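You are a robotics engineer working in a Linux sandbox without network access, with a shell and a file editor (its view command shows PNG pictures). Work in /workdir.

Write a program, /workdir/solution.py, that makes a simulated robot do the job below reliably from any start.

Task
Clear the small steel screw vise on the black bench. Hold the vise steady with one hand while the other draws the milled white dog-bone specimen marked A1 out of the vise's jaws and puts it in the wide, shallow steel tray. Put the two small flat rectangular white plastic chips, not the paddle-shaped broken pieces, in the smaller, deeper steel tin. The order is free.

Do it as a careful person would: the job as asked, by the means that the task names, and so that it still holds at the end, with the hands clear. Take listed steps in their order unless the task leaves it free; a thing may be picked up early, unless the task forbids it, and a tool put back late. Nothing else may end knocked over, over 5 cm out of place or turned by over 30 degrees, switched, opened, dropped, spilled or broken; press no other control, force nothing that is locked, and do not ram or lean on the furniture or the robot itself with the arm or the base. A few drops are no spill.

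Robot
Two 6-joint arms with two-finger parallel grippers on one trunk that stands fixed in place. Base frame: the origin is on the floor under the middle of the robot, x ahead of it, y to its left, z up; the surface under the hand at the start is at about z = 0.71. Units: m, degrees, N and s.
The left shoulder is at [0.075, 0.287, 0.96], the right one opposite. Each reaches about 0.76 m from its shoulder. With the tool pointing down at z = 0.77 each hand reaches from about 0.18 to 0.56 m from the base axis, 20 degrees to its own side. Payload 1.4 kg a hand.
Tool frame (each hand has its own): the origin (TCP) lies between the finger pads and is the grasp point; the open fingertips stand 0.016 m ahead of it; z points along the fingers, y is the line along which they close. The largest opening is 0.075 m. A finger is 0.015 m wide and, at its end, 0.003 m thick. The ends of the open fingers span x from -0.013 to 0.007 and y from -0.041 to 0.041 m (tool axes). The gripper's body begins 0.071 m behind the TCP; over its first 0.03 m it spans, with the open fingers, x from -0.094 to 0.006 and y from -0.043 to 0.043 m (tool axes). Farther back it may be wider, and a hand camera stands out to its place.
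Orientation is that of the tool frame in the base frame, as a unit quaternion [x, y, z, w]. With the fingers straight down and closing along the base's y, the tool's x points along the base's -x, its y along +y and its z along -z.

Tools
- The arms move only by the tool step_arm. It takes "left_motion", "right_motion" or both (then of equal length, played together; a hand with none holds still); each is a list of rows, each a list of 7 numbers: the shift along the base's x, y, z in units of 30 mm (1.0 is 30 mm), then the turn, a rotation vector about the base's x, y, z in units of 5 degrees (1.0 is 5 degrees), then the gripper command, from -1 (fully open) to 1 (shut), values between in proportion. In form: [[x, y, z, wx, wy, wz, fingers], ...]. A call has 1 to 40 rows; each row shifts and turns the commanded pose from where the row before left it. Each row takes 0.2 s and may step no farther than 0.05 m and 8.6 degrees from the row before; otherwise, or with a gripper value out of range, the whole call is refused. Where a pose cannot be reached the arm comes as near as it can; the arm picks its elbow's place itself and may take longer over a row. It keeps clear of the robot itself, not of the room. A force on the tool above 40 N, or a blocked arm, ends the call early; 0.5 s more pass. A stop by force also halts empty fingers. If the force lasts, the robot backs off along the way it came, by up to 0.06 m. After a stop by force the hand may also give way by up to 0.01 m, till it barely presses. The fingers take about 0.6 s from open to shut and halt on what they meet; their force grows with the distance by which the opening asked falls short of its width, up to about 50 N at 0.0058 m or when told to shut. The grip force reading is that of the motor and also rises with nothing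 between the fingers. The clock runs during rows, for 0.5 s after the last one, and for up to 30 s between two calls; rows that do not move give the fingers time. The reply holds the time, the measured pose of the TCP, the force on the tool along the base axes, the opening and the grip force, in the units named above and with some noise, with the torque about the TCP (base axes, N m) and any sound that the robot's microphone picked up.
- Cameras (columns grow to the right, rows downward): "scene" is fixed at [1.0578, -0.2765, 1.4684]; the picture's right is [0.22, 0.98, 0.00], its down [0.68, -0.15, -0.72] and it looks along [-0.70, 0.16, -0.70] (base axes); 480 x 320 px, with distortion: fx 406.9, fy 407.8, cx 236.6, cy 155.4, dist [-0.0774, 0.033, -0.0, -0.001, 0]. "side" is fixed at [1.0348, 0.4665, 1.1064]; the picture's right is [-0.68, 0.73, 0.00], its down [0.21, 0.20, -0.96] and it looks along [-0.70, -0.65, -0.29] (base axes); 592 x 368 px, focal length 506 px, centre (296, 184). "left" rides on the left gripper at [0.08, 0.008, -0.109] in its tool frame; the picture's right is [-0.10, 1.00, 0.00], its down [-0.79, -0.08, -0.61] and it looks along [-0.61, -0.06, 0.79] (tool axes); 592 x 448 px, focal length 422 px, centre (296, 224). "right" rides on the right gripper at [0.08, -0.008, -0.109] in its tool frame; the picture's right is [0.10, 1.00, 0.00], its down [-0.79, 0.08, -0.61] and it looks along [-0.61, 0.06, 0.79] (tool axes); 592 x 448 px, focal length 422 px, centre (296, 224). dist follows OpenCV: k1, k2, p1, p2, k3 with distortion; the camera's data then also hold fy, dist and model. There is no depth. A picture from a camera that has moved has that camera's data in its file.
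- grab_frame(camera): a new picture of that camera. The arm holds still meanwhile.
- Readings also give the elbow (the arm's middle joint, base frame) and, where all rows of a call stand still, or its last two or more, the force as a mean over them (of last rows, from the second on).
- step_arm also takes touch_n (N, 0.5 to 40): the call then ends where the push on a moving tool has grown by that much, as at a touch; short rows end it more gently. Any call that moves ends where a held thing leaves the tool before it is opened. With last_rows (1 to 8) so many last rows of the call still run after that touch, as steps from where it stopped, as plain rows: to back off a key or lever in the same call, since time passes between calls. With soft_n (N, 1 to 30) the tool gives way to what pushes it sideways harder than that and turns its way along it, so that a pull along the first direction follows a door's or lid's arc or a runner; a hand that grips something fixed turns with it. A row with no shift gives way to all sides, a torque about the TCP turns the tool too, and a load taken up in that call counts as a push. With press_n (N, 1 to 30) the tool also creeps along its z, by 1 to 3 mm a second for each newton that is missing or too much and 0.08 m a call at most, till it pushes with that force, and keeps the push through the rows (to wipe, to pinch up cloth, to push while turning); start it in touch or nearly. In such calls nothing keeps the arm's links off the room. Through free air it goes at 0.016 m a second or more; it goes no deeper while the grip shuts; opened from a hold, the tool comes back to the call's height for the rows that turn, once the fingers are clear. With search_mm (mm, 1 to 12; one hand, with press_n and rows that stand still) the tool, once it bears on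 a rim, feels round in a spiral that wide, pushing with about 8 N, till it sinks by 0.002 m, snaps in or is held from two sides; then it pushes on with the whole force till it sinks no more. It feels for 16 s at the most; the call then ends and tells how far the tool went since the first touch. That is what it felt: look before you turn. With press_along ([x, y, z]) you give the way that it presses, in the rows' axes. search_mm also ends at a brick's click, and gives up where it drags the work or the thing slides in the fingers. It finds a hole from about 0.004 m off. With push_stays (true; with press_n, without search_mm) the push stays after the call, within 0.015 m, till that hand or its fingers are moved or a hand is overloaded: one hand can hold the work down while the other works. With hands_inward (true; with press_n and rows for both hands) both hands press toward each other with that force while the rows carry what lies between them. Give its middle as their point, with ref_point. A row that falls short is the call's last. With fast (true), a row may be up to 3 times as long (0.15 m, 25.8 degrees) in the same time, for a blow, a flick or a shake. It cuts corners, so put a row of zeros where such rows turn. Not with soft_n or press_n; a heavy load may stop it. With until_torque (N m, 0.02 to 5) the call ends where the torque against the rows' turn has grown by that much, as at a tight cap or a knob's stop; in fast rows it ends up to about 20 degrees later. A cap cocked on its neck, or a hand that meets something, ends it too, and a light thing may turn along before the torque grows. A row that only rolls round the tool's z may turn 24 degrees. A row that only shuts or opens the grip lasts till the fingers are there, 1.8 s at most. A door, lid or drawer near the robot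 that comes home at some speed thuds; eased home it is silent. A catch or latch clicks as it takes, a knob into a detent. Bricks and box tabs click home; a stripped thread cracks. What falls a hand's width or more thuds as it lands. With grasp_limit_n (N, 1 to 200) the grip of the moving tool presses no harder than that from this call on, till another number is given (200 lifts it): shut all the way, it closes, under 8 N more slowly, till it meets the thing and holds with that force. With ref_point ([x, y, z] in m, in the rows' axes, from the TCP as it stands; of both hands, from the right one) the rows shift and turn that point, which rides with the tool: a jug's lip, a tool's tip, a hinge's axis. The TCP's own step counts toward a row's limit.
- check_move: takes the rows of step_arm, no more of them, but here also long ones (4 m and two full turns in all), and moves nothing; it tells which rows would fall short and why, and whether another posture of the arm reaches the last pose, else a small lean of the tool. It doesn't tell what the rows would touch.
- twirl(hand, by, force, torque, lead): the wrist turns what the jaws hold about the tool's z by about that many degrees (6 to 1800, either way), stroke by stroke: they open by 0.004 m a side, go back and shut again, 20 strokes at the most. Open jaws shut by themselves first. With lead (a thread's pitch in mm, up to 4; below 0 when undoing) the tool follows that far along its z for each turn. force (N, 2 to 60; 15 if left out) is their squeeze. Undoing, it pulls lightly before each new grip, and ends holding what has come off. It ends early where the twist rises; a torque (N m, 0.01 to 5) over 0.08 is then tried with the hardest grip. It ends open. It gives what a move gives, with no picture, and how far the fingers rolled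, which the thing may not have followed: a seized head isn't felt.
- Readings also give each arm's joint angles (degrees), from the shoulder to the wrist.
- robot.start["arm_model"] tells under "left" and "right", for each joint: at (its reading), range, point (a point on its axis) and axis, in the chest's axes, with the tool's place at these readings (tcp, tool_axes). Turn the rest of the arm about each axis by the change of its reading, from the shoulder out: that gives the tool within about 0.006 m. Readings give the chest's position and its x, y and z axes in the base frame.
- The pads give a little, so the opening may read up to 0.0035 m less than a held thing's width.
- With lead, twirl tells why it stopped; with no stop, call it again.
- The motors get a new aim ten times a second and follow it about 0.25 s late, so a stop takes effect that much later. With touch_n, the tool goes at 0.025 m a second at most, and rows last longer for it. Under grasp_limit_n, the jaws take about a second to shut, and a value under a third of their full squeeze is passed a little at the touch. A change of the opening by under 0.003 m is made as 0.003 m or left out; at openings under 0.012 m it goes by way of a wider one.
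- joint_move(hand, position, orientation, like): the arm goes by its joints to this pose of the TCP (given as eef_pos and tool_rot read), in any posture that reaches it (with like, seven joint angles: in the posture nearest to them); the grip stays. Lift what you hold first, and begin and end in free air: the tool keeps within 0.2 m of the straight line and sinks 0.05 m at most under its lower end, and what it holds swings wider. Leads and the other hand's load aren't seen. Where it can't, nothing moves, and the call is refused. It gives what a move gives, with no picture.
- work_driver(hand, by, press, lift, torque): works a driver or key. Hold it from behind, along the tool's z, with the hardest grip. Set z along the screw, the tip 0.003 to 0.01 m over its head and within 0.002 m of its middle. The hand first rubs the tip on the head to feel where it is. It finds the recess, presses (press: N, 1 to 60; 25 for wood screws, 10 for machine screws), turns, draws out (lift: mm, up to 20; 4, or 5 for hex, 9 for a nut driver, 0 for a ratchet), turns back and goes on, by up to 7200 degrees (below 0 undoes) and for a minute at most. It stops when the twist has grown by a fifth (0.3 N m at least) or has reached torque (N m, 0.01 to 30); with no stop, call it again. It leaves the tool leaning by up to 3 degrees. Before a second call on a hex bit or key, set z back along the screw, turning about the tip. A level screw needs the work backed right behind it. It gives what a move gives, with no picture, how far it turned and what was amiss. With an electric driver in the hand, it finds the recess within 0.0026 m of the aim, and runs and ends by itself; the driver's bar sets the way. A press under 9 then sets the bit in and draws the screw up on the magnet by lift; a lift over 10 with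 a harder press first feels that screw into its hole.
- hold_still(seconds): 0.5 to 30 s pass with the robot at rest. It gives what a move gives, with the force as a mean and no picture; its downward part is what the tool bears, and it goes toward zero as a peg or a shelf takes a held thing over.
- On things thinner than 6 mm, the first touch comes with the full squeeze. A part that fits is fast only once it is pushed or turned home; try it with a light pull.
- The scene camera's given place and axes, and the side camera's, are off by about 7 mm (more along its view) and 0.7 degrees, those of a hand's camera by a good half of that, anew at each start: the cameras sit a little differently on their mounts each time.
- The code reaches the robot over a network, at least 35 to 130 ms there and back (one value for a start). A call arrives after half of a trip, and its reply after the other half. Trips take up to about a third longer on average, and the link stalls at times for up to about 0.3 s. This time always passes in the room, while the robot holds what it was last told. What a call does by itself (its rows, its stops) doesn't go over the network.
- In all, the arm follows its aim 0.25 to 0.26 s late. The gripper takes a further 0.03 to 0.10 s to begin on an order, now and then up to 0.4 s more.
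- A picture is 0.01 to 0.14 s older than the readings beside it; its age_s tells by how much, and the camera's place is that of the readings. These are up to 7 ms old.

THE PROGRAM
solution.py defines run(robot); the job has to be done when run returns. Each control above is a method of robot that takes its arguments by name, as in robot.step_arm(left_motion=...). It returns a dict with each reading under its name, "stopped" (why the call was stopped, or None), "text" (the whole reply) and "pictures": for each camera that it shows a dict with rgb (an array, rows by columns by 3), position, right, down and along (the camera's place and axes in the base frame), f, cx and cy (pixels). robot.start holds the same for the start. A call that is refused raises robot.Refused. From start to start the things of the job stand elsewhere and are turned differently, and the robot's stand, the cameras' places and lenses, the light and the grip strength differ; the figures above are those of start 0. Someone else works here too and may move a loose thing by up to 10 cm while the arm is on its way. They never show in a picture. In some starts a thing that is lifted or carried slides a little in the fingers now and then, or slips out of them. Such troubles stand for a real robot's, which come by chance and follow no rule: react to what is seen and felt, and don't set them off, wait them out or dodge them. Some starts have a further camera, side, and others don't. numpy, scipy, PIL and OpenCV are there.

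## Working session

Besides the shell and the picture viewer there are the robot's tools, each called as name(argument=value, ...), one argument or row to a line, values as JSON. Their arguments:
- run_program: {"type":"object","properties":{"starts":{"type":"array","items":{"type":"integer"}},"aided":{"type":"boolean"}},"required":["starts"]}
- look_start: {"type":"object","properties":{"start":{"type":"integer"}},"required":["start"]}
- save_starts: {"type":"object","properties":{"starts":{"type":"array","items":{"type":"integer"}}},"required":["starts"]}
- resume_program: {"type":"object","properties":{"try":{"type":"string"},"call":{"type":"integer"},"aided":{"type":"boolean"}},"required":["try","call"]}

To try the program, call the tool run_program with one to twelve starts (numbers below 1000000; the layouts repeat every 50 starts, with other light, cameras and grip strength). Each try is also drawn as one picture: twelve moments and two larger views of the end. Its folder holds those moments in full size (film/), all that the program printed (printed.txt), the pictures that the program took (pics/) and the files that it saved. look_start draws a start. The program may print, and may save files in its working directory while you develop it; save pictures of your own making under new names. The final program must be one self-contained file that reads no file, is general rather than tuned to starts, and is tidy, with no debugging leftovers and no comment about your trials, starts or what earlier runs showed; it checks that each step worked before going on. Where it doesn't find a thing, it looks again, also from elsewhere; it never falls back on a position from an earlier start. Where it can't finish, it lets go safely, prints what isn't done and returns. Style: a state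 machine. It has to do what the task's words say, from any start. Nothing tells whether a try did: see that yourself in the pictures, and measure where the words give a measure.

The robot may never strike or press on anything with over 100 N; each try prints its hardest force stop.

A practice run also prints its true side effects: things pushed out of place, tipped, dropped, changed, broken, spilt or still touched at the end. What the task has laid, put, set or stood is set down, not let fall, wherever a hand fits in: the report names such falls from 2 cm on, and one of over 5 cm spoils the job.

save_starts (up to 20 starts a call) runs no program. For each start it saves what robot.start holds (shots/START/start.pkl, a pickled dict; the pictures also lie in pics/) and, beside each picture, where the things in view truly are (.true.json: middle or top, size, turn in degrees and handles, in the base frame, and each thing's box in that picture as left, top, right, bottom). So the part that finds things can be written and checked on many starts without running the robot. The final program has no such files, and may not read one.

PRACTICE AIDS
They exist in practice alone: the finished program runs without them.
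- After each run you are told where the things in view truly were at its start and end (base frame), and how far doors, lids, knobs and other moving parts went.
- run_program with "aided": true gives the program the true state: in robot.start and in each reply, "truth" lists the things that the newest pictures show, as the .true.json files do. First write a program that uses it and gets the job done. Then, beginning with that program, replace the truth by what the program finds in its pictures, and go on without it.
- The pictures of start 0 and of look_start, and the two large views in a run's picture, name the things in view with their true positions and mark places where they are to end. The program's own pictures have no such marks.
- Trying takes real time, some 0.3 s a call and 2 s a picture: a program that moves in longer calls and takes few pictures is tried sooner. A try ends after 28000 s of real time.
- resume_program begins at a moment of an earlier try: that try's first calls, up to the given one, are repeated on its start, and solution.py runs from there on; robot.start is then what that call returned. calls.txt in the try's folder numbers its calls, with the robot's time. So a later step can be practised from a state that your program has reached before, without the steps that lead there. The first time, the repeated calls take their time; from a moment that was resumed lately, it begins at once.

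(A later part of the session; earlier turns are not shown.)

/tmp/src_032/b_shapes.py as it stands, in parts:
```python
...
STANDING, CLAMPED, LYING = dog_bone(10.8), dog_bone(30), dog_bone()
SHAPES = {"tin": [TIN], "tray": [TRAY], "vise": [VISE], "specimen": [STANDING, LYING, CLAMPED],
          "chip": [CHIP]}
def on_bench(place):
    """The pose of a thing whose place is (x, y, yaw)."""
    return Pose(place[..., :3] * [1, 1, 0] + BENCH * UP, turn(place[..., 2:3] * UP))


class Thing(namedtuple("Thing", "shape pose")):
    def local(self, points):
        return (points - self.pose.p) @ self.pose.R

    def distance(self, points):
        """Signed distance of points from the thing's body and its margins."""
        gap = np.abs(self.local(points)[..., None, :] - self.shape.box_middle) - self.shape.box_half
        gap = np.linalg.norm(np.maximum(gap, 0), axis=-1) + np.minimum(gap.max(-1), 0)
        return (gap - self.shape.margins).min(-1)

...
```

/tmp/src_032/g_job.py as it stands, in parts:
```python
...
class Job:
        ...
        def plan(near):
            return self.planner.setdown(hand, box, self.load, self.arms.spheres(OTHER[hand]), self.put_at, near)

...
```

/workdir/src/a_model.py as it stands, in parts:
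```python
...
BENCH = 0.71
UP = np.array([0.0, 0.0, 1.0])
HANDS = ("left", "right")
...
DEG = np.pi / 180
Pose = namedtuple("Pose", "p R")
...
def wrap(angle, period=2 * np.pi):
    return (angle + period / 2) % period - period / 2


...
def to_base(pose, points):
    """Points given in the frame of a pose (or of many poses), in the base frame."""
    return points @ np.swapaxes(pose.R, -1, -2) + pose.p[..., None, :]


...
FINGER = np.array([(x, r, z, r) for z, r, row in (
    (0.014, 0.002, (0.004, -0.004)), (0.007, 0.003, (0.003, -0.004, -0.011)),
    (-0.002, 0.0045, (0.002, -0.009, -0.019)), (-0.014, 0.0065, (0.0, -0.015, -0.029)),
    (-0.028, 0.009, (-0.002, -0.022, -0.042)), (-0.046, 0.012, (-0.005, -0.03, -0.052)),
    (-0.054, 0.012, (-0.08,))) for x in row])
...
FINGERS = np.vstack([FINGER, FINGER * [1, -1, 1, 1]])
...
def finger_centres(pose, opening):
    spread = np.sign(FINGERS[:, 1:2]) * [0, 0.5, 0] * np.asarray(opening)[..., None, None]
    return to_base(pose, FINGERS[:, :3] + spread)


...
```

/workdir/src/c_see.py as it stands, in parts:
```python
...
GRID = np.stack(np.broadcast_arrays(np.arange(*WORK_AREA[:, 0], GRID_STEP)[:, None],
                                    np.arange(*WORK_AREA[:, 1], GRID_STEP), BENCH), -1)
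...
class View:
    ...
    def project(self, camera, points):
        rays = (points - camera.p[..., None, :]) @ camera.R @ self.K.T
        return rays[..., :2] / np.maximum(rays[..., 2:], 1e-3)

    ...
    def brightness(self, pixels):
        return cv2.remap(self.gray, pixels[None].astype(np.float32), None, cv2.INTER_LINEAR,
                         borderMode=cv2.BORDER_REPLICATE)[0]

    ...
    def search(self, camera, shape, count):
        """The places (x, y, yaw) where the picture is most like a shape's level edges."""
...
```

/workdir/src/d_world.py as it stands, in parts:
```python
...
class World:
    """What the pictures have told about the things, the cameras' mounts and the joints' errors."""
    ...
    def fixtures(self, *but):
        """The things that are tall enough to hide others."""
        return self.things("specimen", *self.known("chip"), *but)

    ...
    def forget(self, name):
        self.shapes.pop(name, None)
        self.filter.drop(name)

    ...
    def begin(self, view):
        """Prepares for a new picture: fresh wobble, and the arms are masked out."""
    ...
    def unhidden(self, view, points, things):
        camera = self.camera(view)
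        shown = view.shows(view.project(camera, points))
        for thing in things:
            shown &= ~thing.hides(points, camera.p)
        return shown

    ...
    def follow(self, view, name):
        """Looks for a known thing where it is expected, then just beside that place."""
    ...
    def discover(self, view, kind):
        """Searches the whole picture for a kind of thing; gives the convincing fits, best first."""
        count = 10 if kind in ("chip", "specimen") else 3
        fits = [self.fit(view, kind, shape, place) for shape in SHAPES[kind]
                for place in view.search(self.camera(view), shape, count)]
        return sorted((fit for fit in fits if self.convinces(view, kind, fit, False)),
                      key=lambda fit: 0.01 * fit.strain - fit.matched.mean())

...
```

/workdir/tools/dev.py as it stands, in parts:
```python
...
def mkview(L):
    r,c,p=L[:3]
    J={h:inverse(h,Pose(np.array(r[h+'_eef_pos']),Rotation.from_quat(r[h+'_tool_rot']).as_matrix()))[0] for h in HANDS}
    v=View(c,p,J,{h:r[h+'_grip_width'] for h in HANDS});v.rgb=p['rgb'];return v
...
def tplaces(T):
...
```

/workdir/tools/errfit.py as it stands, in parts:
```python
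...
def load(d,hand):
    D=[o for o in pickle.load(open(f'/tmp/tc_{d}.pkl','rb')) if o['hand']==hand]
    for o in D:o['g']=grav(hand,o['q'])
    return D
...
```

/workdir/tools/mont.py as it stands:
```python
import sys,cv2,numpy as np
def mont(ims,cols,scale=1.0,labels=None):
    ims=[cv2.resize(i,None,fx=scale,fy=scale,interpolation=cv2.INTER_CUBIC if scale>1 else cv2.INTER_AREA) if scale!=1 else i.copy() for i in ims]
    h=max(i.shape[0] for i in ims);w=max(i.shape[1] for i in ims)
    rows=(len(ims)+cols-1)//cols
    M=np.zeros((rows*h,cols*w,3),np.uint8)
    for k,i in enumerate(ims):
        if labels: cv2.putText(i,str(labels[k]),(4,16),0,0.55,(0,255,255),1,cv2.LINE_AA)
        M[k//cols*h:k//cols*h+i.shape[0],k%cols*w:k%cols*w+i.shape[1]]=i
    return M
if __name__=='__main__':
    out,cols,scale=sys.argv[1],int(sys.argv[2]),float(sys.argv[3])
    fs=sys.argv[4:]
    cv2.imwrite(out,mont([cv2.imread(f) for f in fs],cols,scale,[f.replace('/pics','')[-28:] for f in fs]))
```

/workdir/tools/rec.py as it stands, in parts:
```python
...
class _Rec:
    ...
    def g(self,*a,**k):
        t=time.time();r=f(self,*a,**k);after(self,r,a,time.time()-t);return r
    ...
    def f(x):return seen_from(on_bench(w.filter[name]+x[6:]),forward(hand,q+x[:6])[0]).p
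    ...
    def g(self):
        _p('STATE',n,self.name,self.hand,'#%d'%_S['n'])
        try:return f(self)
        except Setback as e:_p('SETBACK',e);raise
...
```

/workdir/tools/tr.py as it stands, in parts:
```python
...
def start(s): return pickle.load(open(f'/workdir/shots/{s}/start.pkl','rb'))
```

```bash
cd /workdir; grep -E "PIC|CAL" runs/038_start127/dev.txt | head -28 | cut -c1-250; r=runs/038_start127; python3 tools/mont.py v/a.png 3 0.75 $r/o12.jpg $r/o14.jpg $r/o20.jpg $r/o21.jpg $r/o22.jpg $r/o24.jpg; ls $r/film
```

```text
   CAL left True [ 2.754 -0.576  6.365]
   CAL right True [-0.787 -1.395 -5.823]
   PIC 3 #7 left vise[572 -9 358]e(15 -6 -2)  0.7s
   PIC 4 #9 left vise[572 -9 358]i0e(15 -6 -2)  1.4s
   PIC 5 #11 left vise[572 -9 358]i2e(15 -6 -2) chip 1[568 97 152]e(20 -5 -2)  0.8s
   PIC 6 #13 left vise[572 -8 359]i2e(15 -5 -1) -chip 1 specimen[684 -9 355]e(15 -6 -1)  1.1s
   PIC 8 #16 left -vise chip 1[564 99 153]i4e(16 -3 -1) specimen[685 -8 356]i3e(16 -5 -0) tin[521 179 5]e(17 -2 -0) chip 2[466 108 139]e(16 -1 -1)  0.4s
   PIC 9 #18 left -vise chip 1[565 99 153]i2e(17 -3 -1) specimen[686 -9 356]i3e(17 -7 0) tin[521 179 5]i2e(17 -2 -0) chip 2[467 107 139]i2e(17 -2 -1)  0.4s
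   PIC 10 #20 left vise[572 -7 359]i4e(15 -4 -1) chip 1[565 99 154]i2e(17 -3 -0) specimen[684 -7 356]i5e(15 -5 -0) tin[521 178 5]i2e(17 -3 0) chip 2[467 106 140]i2e(17 -3 -0)  0.2s
   PIC 11 #22 left vise[572 -6 360]i1e(15 -3 -0) -chip 1 specimen[685 -7 355]i2e(16 -4 -1) tin[520 177 5]i1e(16 -4 0) -chip 2  0.3s
   PIC 12 #25 right vise[575 -2 360]i10e(18 1 0) chip 1[566 103 154]i19e(18 1 0) specimen[689 -2 357]i8e(20 1 1) tin[521 180 6]i26e(17 -1 1) chip 2[468 110 140]i21e(18 1 0)  0.4s
   PIC 13 #27 right vise[575 -3 360]i1e(18 0 -0) chip 1[566 104 154]i1e(18 2 0) specimen[689 -2 357]i0e(20 1 2) tin[521 181 5]i1e(17 -0 0) chip 2[468 110 140]i1e(18 1 0)  0.3s
   PIC 14 #29 right vise[575 -3 360]i1e(18 0 0) chip 1[567 103 154]i1e(19 1 -0) specimen[687 -2 356]i1e(18 1 1) tin[521 181 6]i1e(17 0 1) -chip 2  0.3s
   PIC 16 #32 right -vise -chip 1 -specimen -tin -chip 2 tray[541 -330 88]e(13 -5 1)  0.9s
   PIC 17 #34 right -vise -chip 1 specimen[686 -2 357]i12e(17 1 1) -tin -chip 2 tray[543 -326 87]i4e(15 -1 0)  0.4s
   PIC 18 #36 right -vise -chip 1 specimen[687 -3 357]i5e(18 -0 1) tin[523 182 5]i7e(19 1 0) chip 2[468 113 139]i7e(18 4 -1) tray[543 -326 87]i3e(15 -1 0)  0.7s
   PIC 19 #38 right -vise -chip 1 -specimen -tin -chip 2 tray[543 -326 87]i1e(15 -1 0)  0.7s
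   PIC 20 #43 left vise[576 -2 360]i3e(19 1 0) -chip 1 -specimen -tin -chip 2 -tray  0.5s
   PIC 21 #55 right vise[577 1 361]i6e(20 4 -0) -chip 1 specimen[690 -0 357]i6e(21 3 2) -tin -chip 2 -tray  0.3s
   PIC 22 #80 right vise[577 1 361]i4e(19 4 0) chip 1[568 107 154]i6e(20 5 -0) tin[524 185 5]i6e(20 4 0) chip 2[470 114 140]i5e(20 5 -0) -tray  0.8s
   PIC 23 #82 right vise[577 1 361]i1e(19 4 0) chip 1[569 108 154]i1e(21 6 0) tin[524 185 6]i1e(20 4 1) chip 2[470 114 136]i0e(20 5 -4) -tray  0.8s
   PIC 24 #84 right vise[577 1 361]i1e(19 4 0) chip 1[569 107 154]i2e(21 5 0) tin[524 186 5]i1e(20 5 0) -chip 2 -tray specimen[672 55 86]e(6 51 -88)  0.8s
   PIC 25 #86 right -vise -chip 1 -tin -chip 2 tray[546 -325 88]i7e(18 -0 1) -specimen  0.8s
   PIC 26 #88 right -vise -chip 1 tin[524 186 5]i9e(20 5 0) chip 2[469 115 138]i8e(19 6 -2) tray[546 -325 87]i5e(18 -0 0) -specimen  1.0s
   PIC 27 #90 right -vise -chip 1 -tin -chip 2 tray[546 -325 87]i2e(18 0 0) -specimen  0.7s
   PIC 28 #94 right vise[577 2 361]i4e(19 5 0) chip 1[569 108 154]i5e(21 6 -0) -tin -chip 2 -tray specimen[666 51 82]i1e(1 48 88)  0.3s
   PIC 29 #107 left vise[577 1 361]i2e(20 5 0) -chip 1 -tin -chip 2 -tray -specimen  0.6s
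   PIC 30 #112 left vise[577 3 362]i1e(20 7 1) chip 1[567 108 154]i4e(19 6 0) -tin -chip 2 -tray specimenL[685 11 -6]i26e(19 8 -0)  0.8s
00_0s.png
01_20s.png
02_47s.png
03_89s.png
04_122s.png
05_153s.png
06_205s.png
07_260s.png
08_331s.png
09_455s.png
10_563s.png
11_690s.png
```

View /workdir/v/a.png

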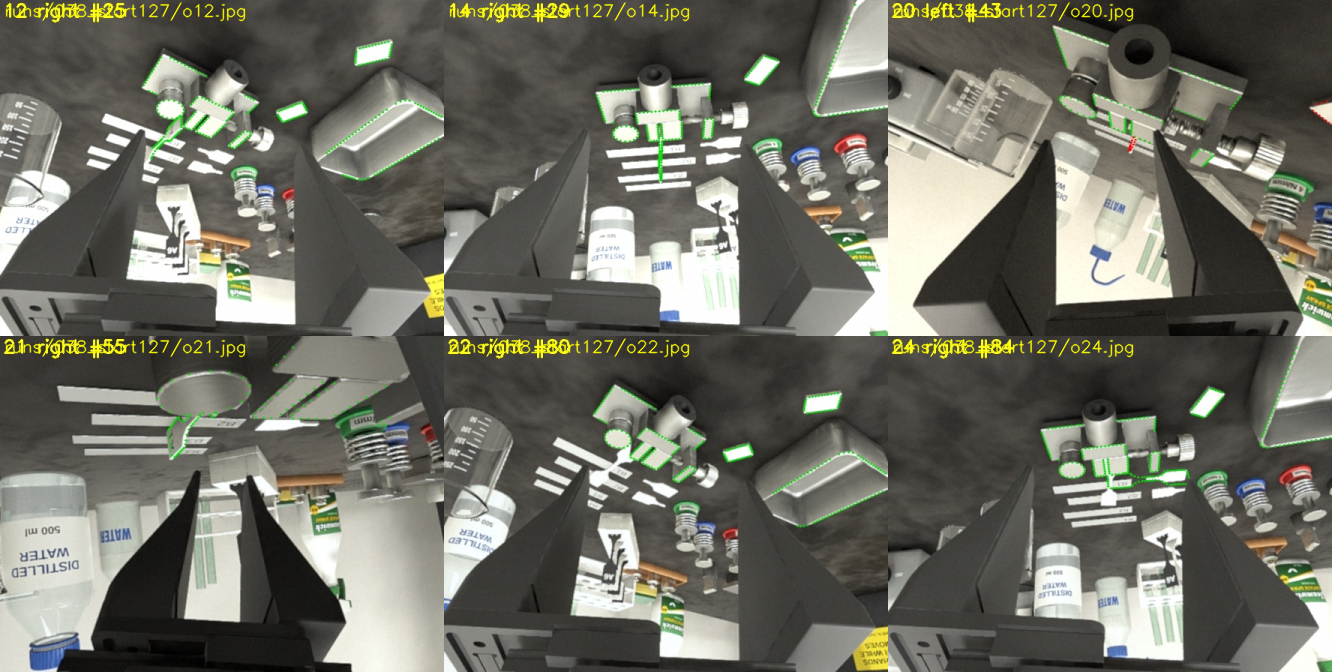

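```bash
cd /workdir; cat tools/dev.py; cat src/b_shapes.py; grep -c "did not close on the specimen" runs/03[0-8]*/dev.txt | grep -v ":0"; ls -d runs/03[0-8]* | wc -l; grep -n "FINGER\b\|FINGER =" src/a_model.py; sed -n '/^FINGER/,/^def arm_spheres/p' src/a_model.py
```

```text
import sys,pickle,glob,time;sys.path.insert(0,'/workdir/tools')
exec(''.join(open(f).read() for f in sorted(glob.glob('/workdir/src/[a-y]_*.py'))))
from mont import mont
np.set_printoptions(precision=3,suppress=True,linewidth=220)
def mkview(L):
    r,c,p=L[:3]
    J={h:inverse(h,Pose(np.array(r[h+'_eef_pos']),Rotation.from_quat(r[h+'_tool_rot']).as_matrix()))[0] for h in HANDS}
    v=View(c,p,J,{h:r[h+'_grip_width'] for h in HANDS});v.rgb=p['rgb'];return v
KIND={'lower grip':'vise','steel sample tray':'tray','scrap tin':'tin','plastic offcut':'chip','dog-bone specimen':'specimen'}
def tplaces(T):
    out=[]
    for t in T or []:
        k=KIND.get(t['name'])
        if not k:continue
        c=np.array(t['centre'][:2]);y=t['yaw']*DEG
        if k=='vise':y+=np.pi/2
        if k=='specimen':
            o=[u for u in T if u['name']=='specimen half']
            if o:d=np.array(o[0]['centre'][:2])-c;y=np.arctan2(d[1],d[0]);c=c+d/2
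            else:y=y+np.pi/2 if t['tilt']>45 else y+np.pi;c=c+.025*heading(np.array(y))[:2]
        out.append((k,np.r_[c,y]))
    return out
def canvas(v):
    im=cv2.cvtColor(np.clip(v.gray,0,255).astype(np.uint8),cv2.COLOR_GRAY2BGR);im[v.free==0,0]=110;return im
def drawfit(im,w,v,f,label=''):
    cam=w.camera(v,f.mean);th=Thing(f.shape,on_bench(f.mean[-4:-1]));o,_=w.visible(v,th,'')
    U=v.project(cam,to_base(th.pose,o[0]))
    for u,s,m in zip(U,f.shown,f.matched):
        if s:cv2.circle(im,(int(u[0]*8),int(u[1]*8)),9,(0,220,0) if m else (0,0,255),-1,cv2.LINE_AA,3)
    if label:cv2.putText(im,label,tuple(int(a) for a in U.mean(0)),0,.45,(0,255,255),1,cv2.LINE_AA)
def restore(d,i):
    """World before picture i of run dir d, its view, wanted set, log entry"""
    L=pickle.load(open(f'/workdir/runs/{d}/log.pkl','rb'))[i];w=World(['left','right']);f=w.filter
    f.names,f.mean,f.cov,sh,wanted=L[5];w.shapes={n:globals()[k] for n,k in sh.items()};w.chip_count=50;w.anchored=set(HANDS)
    return w,mkview(L),wanted,L
# --------------------------------------------------------------------------------- the things
# Shapes are written in millimetres, in the thing's own frame, with the origin on the bench.

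def rectangle(x0, x1, y0, y1, z):
    return np.array([(x0, y0, z), (x1, y0, z), (x1, y1, z), (x0, y1, z)], float)


def rounded(length, width, radius, z, middle=(0, 0)):
    corners = []
    for quarter, (sx, sy) in enumerate([(1, 1), (-1, 1), (-1, -1), (1, -1)]):
        centre = [middle[0] + sx * (length / 2 - radius), middle[1] + sy * (width / 2 - radius), z]
        corners += list(centre + radius * heading(np.pi / 2 * (quarter + np.linspace(0, 1, 5))))
    return np.array(corners)


def sides(corners, leave_out=()):
    """The sides of a level, anticlockwise outline as (start, end, outward)."""
    return [(a, b, unit(np.cross(b - a, UP)))
            for i, (a, b) in enumerate(zip(corners, np.roll(corners, -1, 0)))
            if i not in leave_out and np.linalg.norm(b - a) > 1]


class Shape:
    """Samples along the outline of a thing's bright faces, and boxes that cover its body."""

    def __init__(self, outline, boxes, spacing, period=np.pi, upright=False, margins=0):
        samples = []
        for number, (start, end, outward) in enumerate(outline):
            count = max(1, round(np.linalg.norm(end - start) / spacing))
            for share in 0.5 + 0.9 * ((np.arange(count) + 0.5) / count - 0.5):
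                samples.append([*(start + share * (end - start)) / 1000, *unit(end - start),
                                *outward, number])
        self.points, self.along, self.outward, side = np.split(np.array(samples), [3, 6, 9], 1)
        self.side = side[:, 0].astype(int)
        bounds = np.array(boxes, float).reshape(-1, 3, 2) / 1000
        self.box_middle, self.box_half = bounds.mean(2), np.diff(bounds)[..., 0] / 2
        self.radius = np.linalg.norm(self.points[:, :2], axis=1).max()
        self.period, self.upright, self.margins = period, upright, np.array(margins) / 1000


def container(length, width, radius, height, spacing):
    x, y = length / 2, width / 2
    walls = [(-x, x, y - 7, y), (-x, x, -y, 7 - y), (x - 7, x, -y, y), (-x, 7 - x, -y, y)]
    return Shape(sides(rounded(length, width, radius, height)),
                 [(*wall, 0, height) for wall in walls], spacing)


def dog_bone(middle_height=None):
    """The specimen lying flat or, with the height of its middle given, standing on edge."""
    half = [(10, 2.2), (14.5, 3.1), (19, 5.6), (22.5, 10), (50, 10)]
    half = [(-x, y) for x, y in half[::-1]] + half
    corners = np.array([(x, -y, 0) for x, y in half] + [(-x, y, 0) for x, y in half], float)
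    if middle_height is None:
        return Shape(sides(corners + 3 * UP), [(-50, 50, -10, 10, 0, 3)], 3.5)
    outline = []
    for start, end, (x, y, _) in sides(corners):
        # Seen from +y, the upper outline is that of the far face and the lower that of the near.
        ends = [np.array([a, -np.sign(y), middle_height + b]) for a, b, _ in (start, end)]
        outline.append((*ends, np.array([x, -y, y])))
    return Shape(outline, [(-50, 50, -1, 1, middle_height - 10, middle_height + 10)], 3.5,
                 upright=True)


VISE = Shape(
    sides(rectangle(-8.8, 37, -53.8, 54.7, 14.7))                    # base plate
    + sides(rectangle(-6.7, 8.6, -16.8, 22.7, 42.7), [1])            # block
    + sides(rectangle(9, 36.9, -8.6, 1.5, 42.7), [3])                # fixed jaw
    + sides(rectangle(9, 36.9, 5.6, 24.7, 42.7), [3])                # moving jaw
    + sides(rectangle(7.2, 36.9, 46.2, 54.8, 44.7))                  # screw bracket
    + sides(rounded(24.8, 24.8, 12.4, 43.6, (21.2, -30))),           # post
    [(-8.8, 37, -54, 54.7, 0, 14.7), (-6.7, 9, -17, 23, 14, 42.7), (9, 37, -9, 24.7, 14, 42.7),
     (7.2, 37, 46.2, 54.8, 14, 44.7), (-37, -7, -10.5, 15.5, 17, 43), (10, 32.5, -41, -19, 14, 43.6),
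     (18, 26, 24, 64, 26, 34), (16, 28, 64, 72, 24, 36), (11, 33, 72, 88, 19, 41)],
    4, period=2 * np.pi, margins=[0] * 8 + [3])                      # a touch would turn the knob
TRAY = container(200, 129, 12.7, 35, 6)
TIN = container(119.5, 89.5, 10.7, 50, 4.5)
CHIP = Shape(sides(rectangle(-15, 15, -9, 9, 4)), [(-15, 15, -9, 9, 0, 4)], 3)
CHIP_FACE = np.array([(x, y, 4) for x in range(-12, 13, 2) for y in range(-6, 7, 2)]) / 1000
STANDING, CLAMPED, LYING = dog_bone(10.8), dog_bone(30), dog_bone()
SHAPES = {"tin": [TIN], "tray": [TRAY], "vise": [VISE], "specimen": [STANDING, LYING, CLAMPED],
          "chip": [CHIP]}


def on_bench(place):
    """The pose of a thing whose place is (x, y, yaw)."""
    return Pose(place[..., :3] * [1, 1, 0] + BENCH * UP, turn(place[..., 2:3] * UP))


class Thing(namedtuple("Thing", "shape pose")):
    def local(self, points):
        return (points - self.pose.p) @ self.pose.R

    def distance(self, points):
        """Signed distance of points from the thing's body and its margins."""
        gap = np.abs(self.local(points)[..., None, :] - self.shape.box_middle) - self.shape.box_half
        gap = np.linalg.norm(np.maximum(gap, 0), axis=-1) + np.minimum(gap.max(-1), 0)
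        return (gap - self.shape.margins).min(-1)

    def hides(self, points, eye):
        """Which points the thing hides from an eye (or from each of many)."""
        start = self.local(points)[:, None] - self.shape.box_middle
        way = unit(self.local(eye)[..., None, :] - self.local(points))[..., None, :] + 1e-9
        a, b = (self.shape.box_half - start) / way, (-self.shape.box_half - start) / way
        enter, leave = np.minimum(a, b).max(-1), np.maximum(a, b).min(-1)
        return (leave > np.maximum(enter + 0.001, 0.006)).any(-1)


runs/038_start127/dev.txt:1
runs/038_start173/dev.txt:1
47
95:FINGER = np.array([(x, r, z, r) for z, r, row in (
105:FINGERS = np.vstack([FINGER, FINGER * [1, -1, 1, 1]])
FINGERTIP = 0.016
WIDEST = 0.075
CAMERA_PLACE = {hand: np.array([0.08, 0.008 * side, -0.109]) for hand, side in SIDE.items()}
CAMERA_AIM = unit(np.array([-0.385, 0.0, 0.923]))

# Spheres (x, y, z, radius in the tool frame) that cover one shut finger, and the rest of a hand.
FINGER = np.array([(x, r, z, r) for z, r, row in (
    (0.014, 0.002, (0.004, -0.004)), (0.007, 0.003, (0.003, -0.004, -0.011)),
    (-0.002, 0.0045, (0.002, -0.009, -0.019)), (-0.014, 0.0065, (0.0, -0.015, -0.029)),
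    (-0.028, 0.009, (-0.002, -0.022, -0.042)), (-0.046, 0.012, (-0.005, -0.03, -0.052)),
    (-0.054, 0.012, (-0.08,))) for x in row])
PALM = np.array([(x, y, -0.068, 0.014) for x in (-0.008, -0.032, -0.056, -0.08)
                 for y in (-0.029, 0.0, 0.029)])
HOUSING = np.array([(-0.082, 0, -0.095, 0.017), (0.087, 0, -0.118, 0.021)]
                   + [(-0.044, 0, z, 0.031) for z in (-0.095, -0.12, -0.145, -0.17, -0.19)]
                   + [(x, 0, -0.118, 0.007) for x in (0.0, 0.02, 0.04, 0.06)])
FINGERS = np.vstack([FINGER, FINGER * [1, -1, 1, 1]])
FINGER_COUNT = len(FINGERS)
ABOVE_PADS = np.flatnonzero(FINGERS[:, 2] < -0.01)


def shoulder(hand):
    return np.array([0.06, 0.3 * SIDE[hand], 0.96])


def forward(hand, q):
    """Tool pose at joint angles q, with the elbow, the two wrist points and the wrist's axis."""
    side = SIDE[hand]
    swing, lift, bend, pitch, yaw, roll = np.moveaxis(q, -1, 0)[..., None]
    out = heading(-side * swing[..., 0])
    across = np.cross(UP, out)

    def in_plane(angle):
        return out * np.sin(angle) + UP * np.cos(angle)

    elbow = shoulder(hand) + SHOULDER_OFFSET * out + UPPER_ARM * in_plane(lift)
    first = elbow + FOREARM * in_plane(lift + bend - FOREARM_BEND)
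    link = in_plane(lift + bend + pitch)
    second = first + WRIST_LINK * link
    axis = np.cross(link, across)
    z = link * np.sin(yaw) - side * across * np.cos(yaw)
    y = np.cross(axis, z) * np.cos(roll) - side * axis * np.sin(roll)
    R = np.stack([np.cross(y, z), y, z], -1)
    return Pose(second + R @ WRIST_TO_TCP, R), (elbow, first, second, axis)


def inverse(hand, pose):
    """Joint angles for a tool pose, and how much reach is to spare (below 0: not reachable)."""
    side = SIDE[hand]
    wrist = pose.p - pose.R @ WRIST_TO_TCP - shoulder(hand)
    swing = np.arctan2(wrist[..., 1], wrist[..., 0])
    out = heading(swing)
    across = np.cross(UP, out)
    x, y, z = np.moveaxis(pose.R, -1, 0)
    link = unit(z - across * dot(z, across)[..., None])
    axis = np.cross(link, across)
    first = wrist - SHOULDER_OFFSET * out - WRIST_LINK * link
    span = np.linalg.norm(first, axis=-1)

    def corner(a, b, opposite):
        return np.arccos(np.clip((a * a + b * b - opposite ** 2) / (2 * a * b), -1, 1))

    lift = np.arctan2(dot(first, out), first[..., 2]) - corner(UPPER_ARM, span, FOREARM)
    bend = np.pi - corner(UPPER_ARM, FOREARM, span) + FOREARM_BEND
    pitch = wrap(np.arctan2(dot(link, out), link[..., 2]) - lift - bend)
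    yaw = np.pi / 2 + side * np.arcsin(np.clip(dot(z, across), -1, 1))
    roll = -side * np.arctan2(dot(y, axis), -dot(x, axis))
    q = np.stack([-side * swing, lift, bend, pitch, yaw, roll], -1)
    slack = np.minimum(q - JOINT_LOW, JOINT_HIGH - q)[..., [0, 1, 3, 4, 5]].min(-1)
    return q, np.minimum(UPPER_ARM + FOREARM - span, 0.2 * slack)


def finger_centres(pose, opening):
    spread = np.sign(FINGERS[:, 1:2]) * [0, 0.5, 0] * np.asarray(opening)[..., None, None]
    return to_base(pose, FINGERS[:, :3] + spread)


def arm_spheres(hand, pose, opening):
```

```bash
cd /workdir; cat > tools/gap.py <<'E'
import re;exec(open('/workdir/tools/dev.py').read())
def P(m):
    x,y,z,a,l,t=map(float,m);return Pose(np.array([x/1e3,y/1e3,BENCH+z/1e3]),Rotation.from_euler('ZXY',[a,l,-t],degrees=True).as_matrix()@np.diag([-1.,1,-1]))
for d in sorted(glob.glob('/workdir/runs/03[3-9]*')+glob.glob('/workdir/runs/04*')):
    if not glob.glob(d+'/log.pkl'):continue
    T=open(d+'/dev.txt').read().split('\n');sp=None;plan=None;on=False
    for l in T:
        if l.startswith('STATE'):on=l.startswith('STATE take specimen')
        m=re.search(r' specimen\[(-?\d+) (-?\d+) (-?\d+)\]',l)
        if m:sp=np.array([int(m[1])/1e3,int(m[2])/1e3,int(m[3])*DEG])
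        m=re.search(r'PLAN grip (\w+) specimen \((\S+) (\S+) (\S+) y(\S+) l(\S+) t(\S+)\).* w(\d+) o(\d+) c(\S+)',l)
        if m and on:plan=m
        m=re.search(r'd\[0. 0. 0.\] -> \((\S+) (\S+) (\S+) y(\S+) l(\S+) t(\S+)\) w(\S+) g(\S+)',l)
        if m and on and plan and plan[8]=='2':
            th=Thing(STANDING,on_bench(sp));g=P(plan.groups()[1:7]);op=int(plan[9])/1e3
            def gap(p,lift=0):
                dd=th.distance(finger_centres(p,op)+lift*UP)-FINGERS[:,3];n=len(FINGER);return '%.1f/%.1f'%(dd[:n].min()*1e3,dd[n:].min()*1e3)
            low=(finger_centres(g,op)[:,2]-FINGERS[:,3]).min()-BENCH
            print(d[-12:],plan[1][0],'sk%3.0f l%s t%s c%s'%(wrap(float(plan[5])*DEG-sp[2],np.pi)/DEG,plan[6],plan[7],plan[10]),'gap',gap(g),gap(g,.008),'act',gap(P(m.groups()[:6])),'low%.1f'%(low*1e3),'x%.0f'%(th.local(g.p)[0]*1e3),'w',m[7],m[8]);plan=None
E
python3 tools/gap.py
```

```text
033_start100 r sk 22 l7 t38 c5.7 gap 4.0/7.3 6.2/7.3 act 3.1/8.2 low0.1 x-39 w 1.5 22
033_start101 r sk  6 l10 t28 c3.2 gap 7.6/8.6 9.4/8.6 act 6.2/9.9 low0.1 x-39 w 1.7 20
033_start102 r sk  7 l13 t42 c4.7 gap 6.0/9.2 8.4/9.2 act 6.0/9.1 low1.4 x-38 w 1.5 22
033_start103 r sk  8 l15 t45 c7.0 gap 6.4/8.2 9.3/8.2 act 7.2/8.2 low2.2 x34 w 1.6 22
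033_start104 r sk  4 l9 t31 c2.5 gap 8.7/8.1 10.3/8.1 act 8.8/8.0 low0.5 x-40 w 1.7 22
033_start106 r sk  2 l10 t32 c2.4 gap 8.0/8.9 9.5/8.9 act 7.1/10.2 low0.9 x-38 w 1.3 22
033_start107 r sk  8 l10 t36 c3.9 gap 6.4/9.3 8.4/9.3 act 6.4/9.3 low0.8 x-40 w 1.3 23
033_start108 l sk -1 l-2 t38 c0.4 gap 10.6/8.7 10.6/9.1 act 9.7/9.7 low1.0 x40 w 1.4 22
034_start109 r sk  4 l7 t43 c0.8 gap 8.4/9.0 9.5/9.0 act 9.6/7.9 low-0.3 x-42 w 1.6 21
034_start110 r sk  0 l12 t29 c2.9 gap 6.9/9.4 8.7/9.4 act 4.9/11.6 low-0.2 x-35 w 1.5 29
034_start111 r sk  8 l12 t41 c3.6 gap 5.9/9.2 8.3/9.2 act 7.0/8.3 low0.9 x37 w 1.7 23
034_start112 r sk  4 l8 t31 c2.3 gap 8.0/9.1 9.5/9.1 act 8.1/9.0 low0.6 x40 w 1.7 24
034_start113 r sk 11 l12 t39 c4.6 gap 5.5/8.8 8.1/8.8 act 7.6/6.7 low0.3 x-38 w 1.8 20
034_start114 r sk  6 l12 t38 c3.3 gap 6.8/8.9 8.9/8.9 act 6.7/8.9 low1.0 x41 w 1.4 24
034_start115 r sk 20 l6 t37 c5.9 gap 4.9/7.4 6.9/7.4 act 5.0/7.3 low0.3 x-39 w 1.4 24
034_start116 r sk  8 l10 t30 c3.0 gap 6.7/9.1 8.6/9.1 act 8.3/7.8 low1.2 x-41 w 1.3 23
034_start117 r sk  3 l9 t31 c2.5 gap 8.2/8.8 9.7/8.8 act 8.5/8.9 low0.8 x-39 w 1.6 21
034_start118 r sk -1 l19 t46 c2.8 gap 6.9/7.3 9.6/7.3 act 7.4/8.2 low-0.6 x43 w 1.4 25
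035_start119 r sk  8 l12 t41 c4.3 gap 7.0/8.2 9.3/8.2 act 7.1/7.9 low1.0 x41 w 1.5 22
035_start120 r sk 10 l8 t34 c2.4 gap 6.1/9.4 8.0/9.4 act 4.9/10.6 low0.3 x-42 w 1.3 24
035_start121 r sk  6 l12 t39 c3.6 gap 7.6/8.0 9.7/8.0 act 6.6/9.3 low0.9 x-39 w 1.7 24
035_start122 r sk  4 l8 t31 c2.1 gap 7.8/9.3 9.2/9.3 act 9.0/8.2 low0.8 x-39 w 1.5 21
035_start123 l sk-14 l-12 t47 c9.2 gap 8.0/5.5 8.0/8.5 act 8.1/5.3 low1.7 x-33 w 1.8 20
035_start123 r sk  0 l-0 t-2 c0.1 gap 10.0/10.0 10.0/10.0 act 11.0/9.0 low2.9 x34 w 1.4 20
035_start124 r sk 11 l14 t48 c9.2 gap 6.2/7.8 9.3/7.8 act 6.4/7.7 low2.3 x-34 w 1.7 20
035_start125 r sk 14 l10 t38 c4.3 gap 5.9/7.8 8.4/7.8 act 7.3/6.5 low-0.2 x-38 w 1.6 23
035_start126 r sk  9 l15 t44 c7.1 gap 6.4/7.9 9.3/7.9 act 6.4/7.8 low1.9 x35 w 1.5 22
035_start127 r sk 13 l13 t44 c6.0 gap 5.8/7.7 8.8/7.7 act 6.1/7.8 low0.6 x-34 w 1.4 21
035_start128 l sk  0 l-1 t33 c0.2 gap 9.7/10.0 9.7/10.2 act 9.8/10.0 low1.3 x39 w 1.6 24
035_start129 r sk 10 l15 t44 c7.9 gap 5.4/8.8 8.4/8.8 act 5.0/8.7 low2.1 x-37 w 1.7 19
038_start127 r sk 20 l12 t46 c8.7 gap 3.0/8.0 6.2/8.0 act 4.1/6.9 low0.2 x-34 w 0.0 14
038_start153 r sk 10 l15 t44 c8.3 gap 7.0/7.0 10.0/7.0 act 6.7/7.0 low2.0 x36 w 1.5 22
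038_start158 r sk  9 l16 t45 c7.7 gap 5.9/8.1 9.0/8.1 act 4.5/9.1 low1.9 x34 w 1.6 22
038_start173 l sk-11 l-13 t46 c9.5 gap 8.2/5.0 8.2/7.8 act 8.3/5.0 low1.4 x-35 w 1.5 21
038_start173 r sk  0 l-0 t-1 c0.2 gap 10.0/10.0 10.0/10.0 act 9.0/11.0 low3.1 x32 w 0.0 46
038_start173 r sk -1 l-0 t-2 c0.1 gap 9.7/9.9 9.8/9.9 act 7.7/11.9 low2.9 x32 w 1.0 0
038_start174 r sk 10 l15 t48 c9.4 gap 5.4/8.7 8.5/8.7 act 6.8/7.6 low2.6 x-35 w 1.5 21
038_start175 r sk  6 l11 t35 c3.8 gap 6.7/9.2 8.6/9.2 act 6.7/8.9 low0.6 x-42 w 1.4 23
```

```bash
cd /workdir; ls shots | tr '\n' ' '; sed -n '/^WORK_AREA/,/^class/p' src/c_see.py | head -20; cat > tools/edge.py <<'E'
import json;exec(open('/workdir/tools/dev.py').read())
for s in sorted(int(x.split('/')[-1]) for x in glob.glob('/workdir/shots/*')):
    S=pickle.load(open(f'/workdir/shots/{s}/start.pkl','rb'));v=mkview((S,'scene',S['pictures']['scene']))
    T=json.load(open(glob.glob(f'/workdir/shots/{s}/pics/*scene.true.json')[0]));T=T['things'] if isinstance(T,dict) else T
    tp=dict(tplaces(T));xs=np.arange(.2,.5,.002);E=[]
    for y in(-.45,-.2,-.15,.2,.45):
        b=v.brightness(v.project(v.given,np.c_[xs,0*xs+y,0*xs+BENCH]));d=b<.5*np.percentile(b,80) if 0 else b<70
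        i=[k for k in range(len(xs)-8) if d[k:k+8].all() and not d[max(k-2,0)]];E.append(xs[i[0]] if i else 0)
    fr={k:to_base(on_bench(tp[k]),SHAPES[k][0].points)[:,0].min() for k in('tray','tin','vise') if k in tp}
    print(s,'edge',np.round(np.array(E)*1e3).astype(int),' '.join('%s %.0f(y%.0f)'%(k,x*1e3,tp[k][1]*1e3) for k,x in fr.items()))
E
python3 tools/edge.py
```

```text
0 1 10 11 12 13 14 15 16 17 18 19 2 20 21 22 23 24 25 26 27 28 29 3 4 5 6 7 8 9 WORK_AREA = np.array([[0.26, -0.60], [0.88, 0.56]])
GRID_STEP = 0.006
GRID = np.stack(np.broadcast_arrays(np.arange(*WORK_AREA[:, 0], GRID_STEP)[:, None],
                                    np.arange(*WORK_AREA[:, 1], GRID_STEP), BENCH), -1)
CELL = 0.0015
DIRECTIONS = 24


class View:
0 edge [334 368 296 408 372] tray 355(y-401) tin 455(y197) vise 548(y-53)
1 edge [326 352 346 332 336] tray 355(y-177) tin 408(y285) vise 498(y-3)
2 edge [374 376 376 380 384] tray 349(y-261) tin 471(y317) vise 548(y-3)
3 edge [360 362 362 326 372] tray 414(y-191) tin 382(y349) vise 548(y47)
4 edge [322 324 326 330 334] tray 422(y-199) tin 361(y295) vise 498(y-3)
5 edge [444 400   0 432 430] tray 397(y-206) tin 536(y215) vise 598(y-3)
6 edge [340 294 380 336 336] tray 386(y-198) tin 482(y335) vise 498(y-3)
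7 edge [394 218 390 386 384] tray 405(y-330) tin 385(y271) vise 548(y-53)
8 edge [368   0 364 368 370] tray 413(y-272) tin 379(y236) vise 548(y47)
9 edge [358 462 354 352 352] tray 371(y-257) tin 506(y289) vise 548(y-3)
10 edge [  0 338 338 340 388] tray 340(y-373) tin 403(y243) vise 498(y-3)
11 edge [384 382 398 376 376] tray 424(y-213) tin 412(y287) vise 548(y-3)
12 edge [318 460 320 326 324] tray 341(y-228) tin 353(y212) vise 498(y-3)
13 edge [370 370 368 368 370] tray 452(y-291) tin 463(y243) vise 548(y-3)
14 edge [476 372 372 296 372] tray 506(y-352) tin 410(y226) vise 548(y-3)
15 edge [340 336 216 428 384] tray 379(y-316) tin 448(y146) vise 498(y-3)
16 edge [392 390 390 246 396] tray 391(y-307) tin 512(y203) vise 548(y-53)
17 edge [340 288   0 348 348] tray 381(y-339) tin 438(y318) vise 498(y-53)
18 edge [406 408 400 394 390] tray 374(y-231) tin 456(y284) vise 548(y47)
19 edge [372 374 372 230 452] tray 407(y-194) tin 366(y232) vise 548(y-3)
20 edge [370 370 338 380 384] tray 361(y-329) tin 497(y129) vise 548(y-53)
21 edge [374 342 390 374 402] tray 373(y-237) tin 400(y343) vise 548(y-3)
22 edge [324 436   0 400 316] tray 296(y-247) tin 438(y301) vise 498(y-3)
23 edge [426 328   0 426 424] tray 446(y-305) tin 410(y306) vise 598(y47)
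24 edge [  0 254 426   0   0] tray 411(y-394) tin 552(y323) vise 598(y-53)
25 edge [392   0 388 386 386] tray 360(y-241) tin 426(y306) vise 548(y-53)
26 edge [390 390 390 390 396] tray 400(y-244) tin 388(y374) vise 548(y47)
27 edge [388 386 386 386 414] tray 459(y-325) tin 442(y181) vise 548(y-3)
28 edge [318 244 432 320 320] tray 303(y-243) tin 403(y387) vise 498(y47)
29 edge [376 388 336 372 372] tray 410(y-148) tin 524(y350) vise 548(y47)
```

```bash
cd /workdir; sed -n '/^class View/,/def outline/p' src/c_see.py; cat > tools/edge.py <<'E'
import json;exec(open('/workdir/tools/dev.py').read())
for s in sorted(int(x.split('/')[-1]) for x in glob.glob('/workdir/shots/*')):
    S=pickle.load(open(f'/workdir/shots/{s}/start.pkl','rb'));v=mkview((S,'scene',S['pictures']['scene']))
    T=json.load(open(glob.glob(f'/workdir/shots/{s}/pics/*scene.true.json')[0]));T=T['things'] if isinstance(T,dict) else T
    tp=dict(tplaces(T))
    b=v.brightness(v.project(v.given,GRID.reshape(-1,3))).reshape(GRID.shape[:2])
    p=np.median(b,1);d=p[:-2]-p[2:];i=d.argmax();o=np.abs(d).copy();o[max(i-3,0):i+4]=0
    print(s,'%.0f %.0f second %.0f'%((GRID[i+1,0,0]-tp['vise'][0])*1e3,d[i],o.max()),end=' | ')
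E
python3 tools/edge.py
```

```text
class View:
    """One picture, with the camera's given pose and the arms' readings at the time."""

    def __init__(self, name, picture, joints, openings):
        self.name, self.joints, self.openings = name, joints, openings
        self.given = Pose(np.array(picture["position"], float), np.array(
            [picture["right"], picture["down"], picture["along"]], float).T)
        self.f = picture["f"]
        self.K = np.array([[self.f, 0, picture["cx"]],
                           [0, picture.get("fy") or self.f, picture["cy"]], [0, 0, 1.0]])
        gray = np.asarray(picture["rgb"], np.float32).mean(2)
        self.gray = cv2.GaussianBlur(gray, (0, 0), 0.6)
        if picture.get("dist") is not None:
            lens = cv2.initUndistortRectifyMap(self.K, np.array(picture["dist"], float), None,
                                               self.K, gray.shape[::-1], cv2.CV_32FC1)
            self.gray = cv2.remap(self.gray, *lens, cv2.INTER_LINEAR, borderMode=cv2.BORDER_REPLICATE)
        self.free = np.zeros(gray.shape, np.uint8)
        self.free[2:-2, 2:-2] = 1

    def negative(self):
        view = copy(self)
        view.gray = 255 - self.gray
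        return view

    def project(self, camera, points):
        rays = (points - camera.p[..., None, :]) @ camera.R @ self.K.T
        return rays[..., :2] / np.maximum(rays[..., 2:], 1e-3)

    def cover(self, camera, centres, radii):
        """Marks what lies behind a convex cluster of spheres as hidden."""
        depth = (centres - camera.p) @ camera.R[:, 2]
        ahead = depth > radii + 0.01
        if ahead.any():
            ring = heading(np.arange(10) * np.pi / 5) @ camera.R.T
            rim = centres[ahead, None] + (radii[ahead, None, None] + 0.0015) * ring
            pixels = np.clip(self.project(camera, rim.reshape(-1, 3)), -5000, 5000)
            cv2.fillConvexPoly(self.free, cv2.convexHull(pixels.astype(np.int32)), 0)

    def shows(self, pixels):
        limit = np.array(self.free.shape[::-1]) - 1
        column, row = np.clip(np.round(pixels), 0, limit).astype(int).T
        return self.free[row, column] > 0

    def brightness(self, pixels):
        return cv2.remap(self.gray, pixels[None].astype(np.float32), None, cv2.INTER_LINEAR,
                         borderMode=cv2.BORDER_REPLICATE)[0]

    def outline(self, camera, points, along, outward):
0 -189 91 second 24 | 1 -181 115 second 8 | 2 -183 86 second 7 | 3 -201 85 second 34 | 4 -181 93 second 11 | 5 -179 79 second 7 | 6 -175 103 second 6 | 7 -177 99 second 25 | 8 -195 96 second 5 | 9 -207 87 second 12 | 10 -175 97 second 11 | 11 -183 91 second 6 | 12 -193 80 second 11 | 13 -189 84 second 65 | 14 -189 90 second 8 | 15 -175 78 second 36 | 16 -171 68 second 14 | 17 -169 95 second 9 | 18 -165 84 second 5 | 19 -183 72 second 24 | 20 -183 82 second 9 | 21 -189 88 second 6 | 22 -193 97 second 6 | 23 -185 83 second 11 | 24 -185 101 second 15 | 25 -177 100 second 13 | 26 -171 84 second 18 | 27 -171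 101 second 19 | 28 -187 73 second 10 | 29 -189 82 second 5 | 
```

```bash
cd /workdir; cat > tools/standtest.py <<'E'
exec(open('/workdir/tools/dev.py').read())
R=[]
for d in sys.argv[1:]:
  for d in sorted(glob.glob('/workdir/runs/'+d)):
    d=d.split('/')[-1];LL=pickle.load(open(f'/workdir/runs/{d}/log.pkl','rb'))
    for i,L in enumerate(LL):
        if len(L)<6 or 'specimen' not in L[5][4] or L[1] not in HANDS:continue
        w=World(['left','right']);f=w.filter;f.names,f.mean,f.cov,sh,wanted=L[5];w.shapes={n:globals()[k] for n,k in sh.items()}
        if 'vise' not in w.shapes:continue
        w.front=0
        v=mkview(L);w.begin(v);w.follow(v,'vise');TP=dict(tplaces(L[3]));off=w.filter['vise']-TP['vise'] if 'vise' in TP else np.zeros(3)
        w.forget('specimen');seen=[]
        for fit in w.discover(v,'specimen'):
            if not fit.shape.upright or any(np.hypot(*(fit.place-p)[:2])<.005 for p in seen):continue
            seen.append(fit.place)
            e=fit.place-off-TP['specimen'] if 'specimen' in TP else np.ones(3)
            true=np.hypot(*e[:2])<.012 and abs(wrap(e[2],np.pi))<.2
            z=fit.shape.box_middle[0,2];pts=np.linspace([-.045,0,z],[.045,0,z],46)
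            ok=w.unhidden(v,to_base(on_bench(fit.place),pts),w.fixtures())
            b=w.brightness(v,fit,pts);n=b[11:35][ok[11:35]]
            if len(n)<3:continue
            R.append((true,n.min()/np.median(n),np.median(n)/np.percentile(v.gray,99.5),np.percentile(b[ok],20)/np.median(b[ok]),fit.score,d,i,fit.place))
pickle.dump(R,open('/tmp/stand.pkl','wb'))
A=np.array([r[:5] for r in R],float);print(len(A),A[:,0].sum())
print(np.percentile(A[A[:,0]==1,1:],[0,2,5,10,50],axis=0))
for r in R:
    if not r[0]:print('F',np.round(r[1:5],2),r[5:7],np.round(r[7],3))
E
time python3 tools/standtest.py '038_*' '035_start12[0-4]'
```

```text
39 28.0
[[0.36  0.446 0.808 0.597]
 [0.391 0.526 0.823 0.604]
 [0.538 0.611 0.84  0.61 ]
 [0.762 0.66  0.865 0.621]
 [0.832 0.774 0.945 0.696]]
F [0.29 0.94 0.7  0.65] ('038_start127', 24) [0.672 0.055 1.497]
F [0.76 0.59 0.95 0.6 ] ('038_start173', 30) [ 0.372 -0.013  1.569]
F [0.91 0.42 0.94 0.67] ('038_start173', 39) [ 0.389 -0.039  1.562]
F [0.93 0.42 0.93 0.67] ('038_start173', 39) [ 0.389 -0.051  1.562]
F [0.88 0.42 0.96 0.64] ('038_start173', 39) [ 0.389 -0.066  1.562]
F [0.87 0.44 0.92 0.62] ('038_start173', 39) [ 0.389 -0.03   1.562]
F [0.78 0.45 0.95 0.58] ('038_start173', 39) [ 0.389 -0.021  1.562]
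F [0.92 0.8  0.88 0.58] ('038_start174', 18) [ 0.419 -0.283  1.624]
F [0.65 0.92 0.88 0.71] ('035_start120', 12) [ 0.694 -0.025  3.135]
F [0.69 0.91 0.9  0.72] ('035_start120', 12) [ 0.666 -0.034  3.102]
F [0.92 0.76 0.89 0.65] ('035_start123', 11) [ 0.762 -0.338  1.723]
real	2m5.190s
user	2m2.162s
sys	0m2.592s
```

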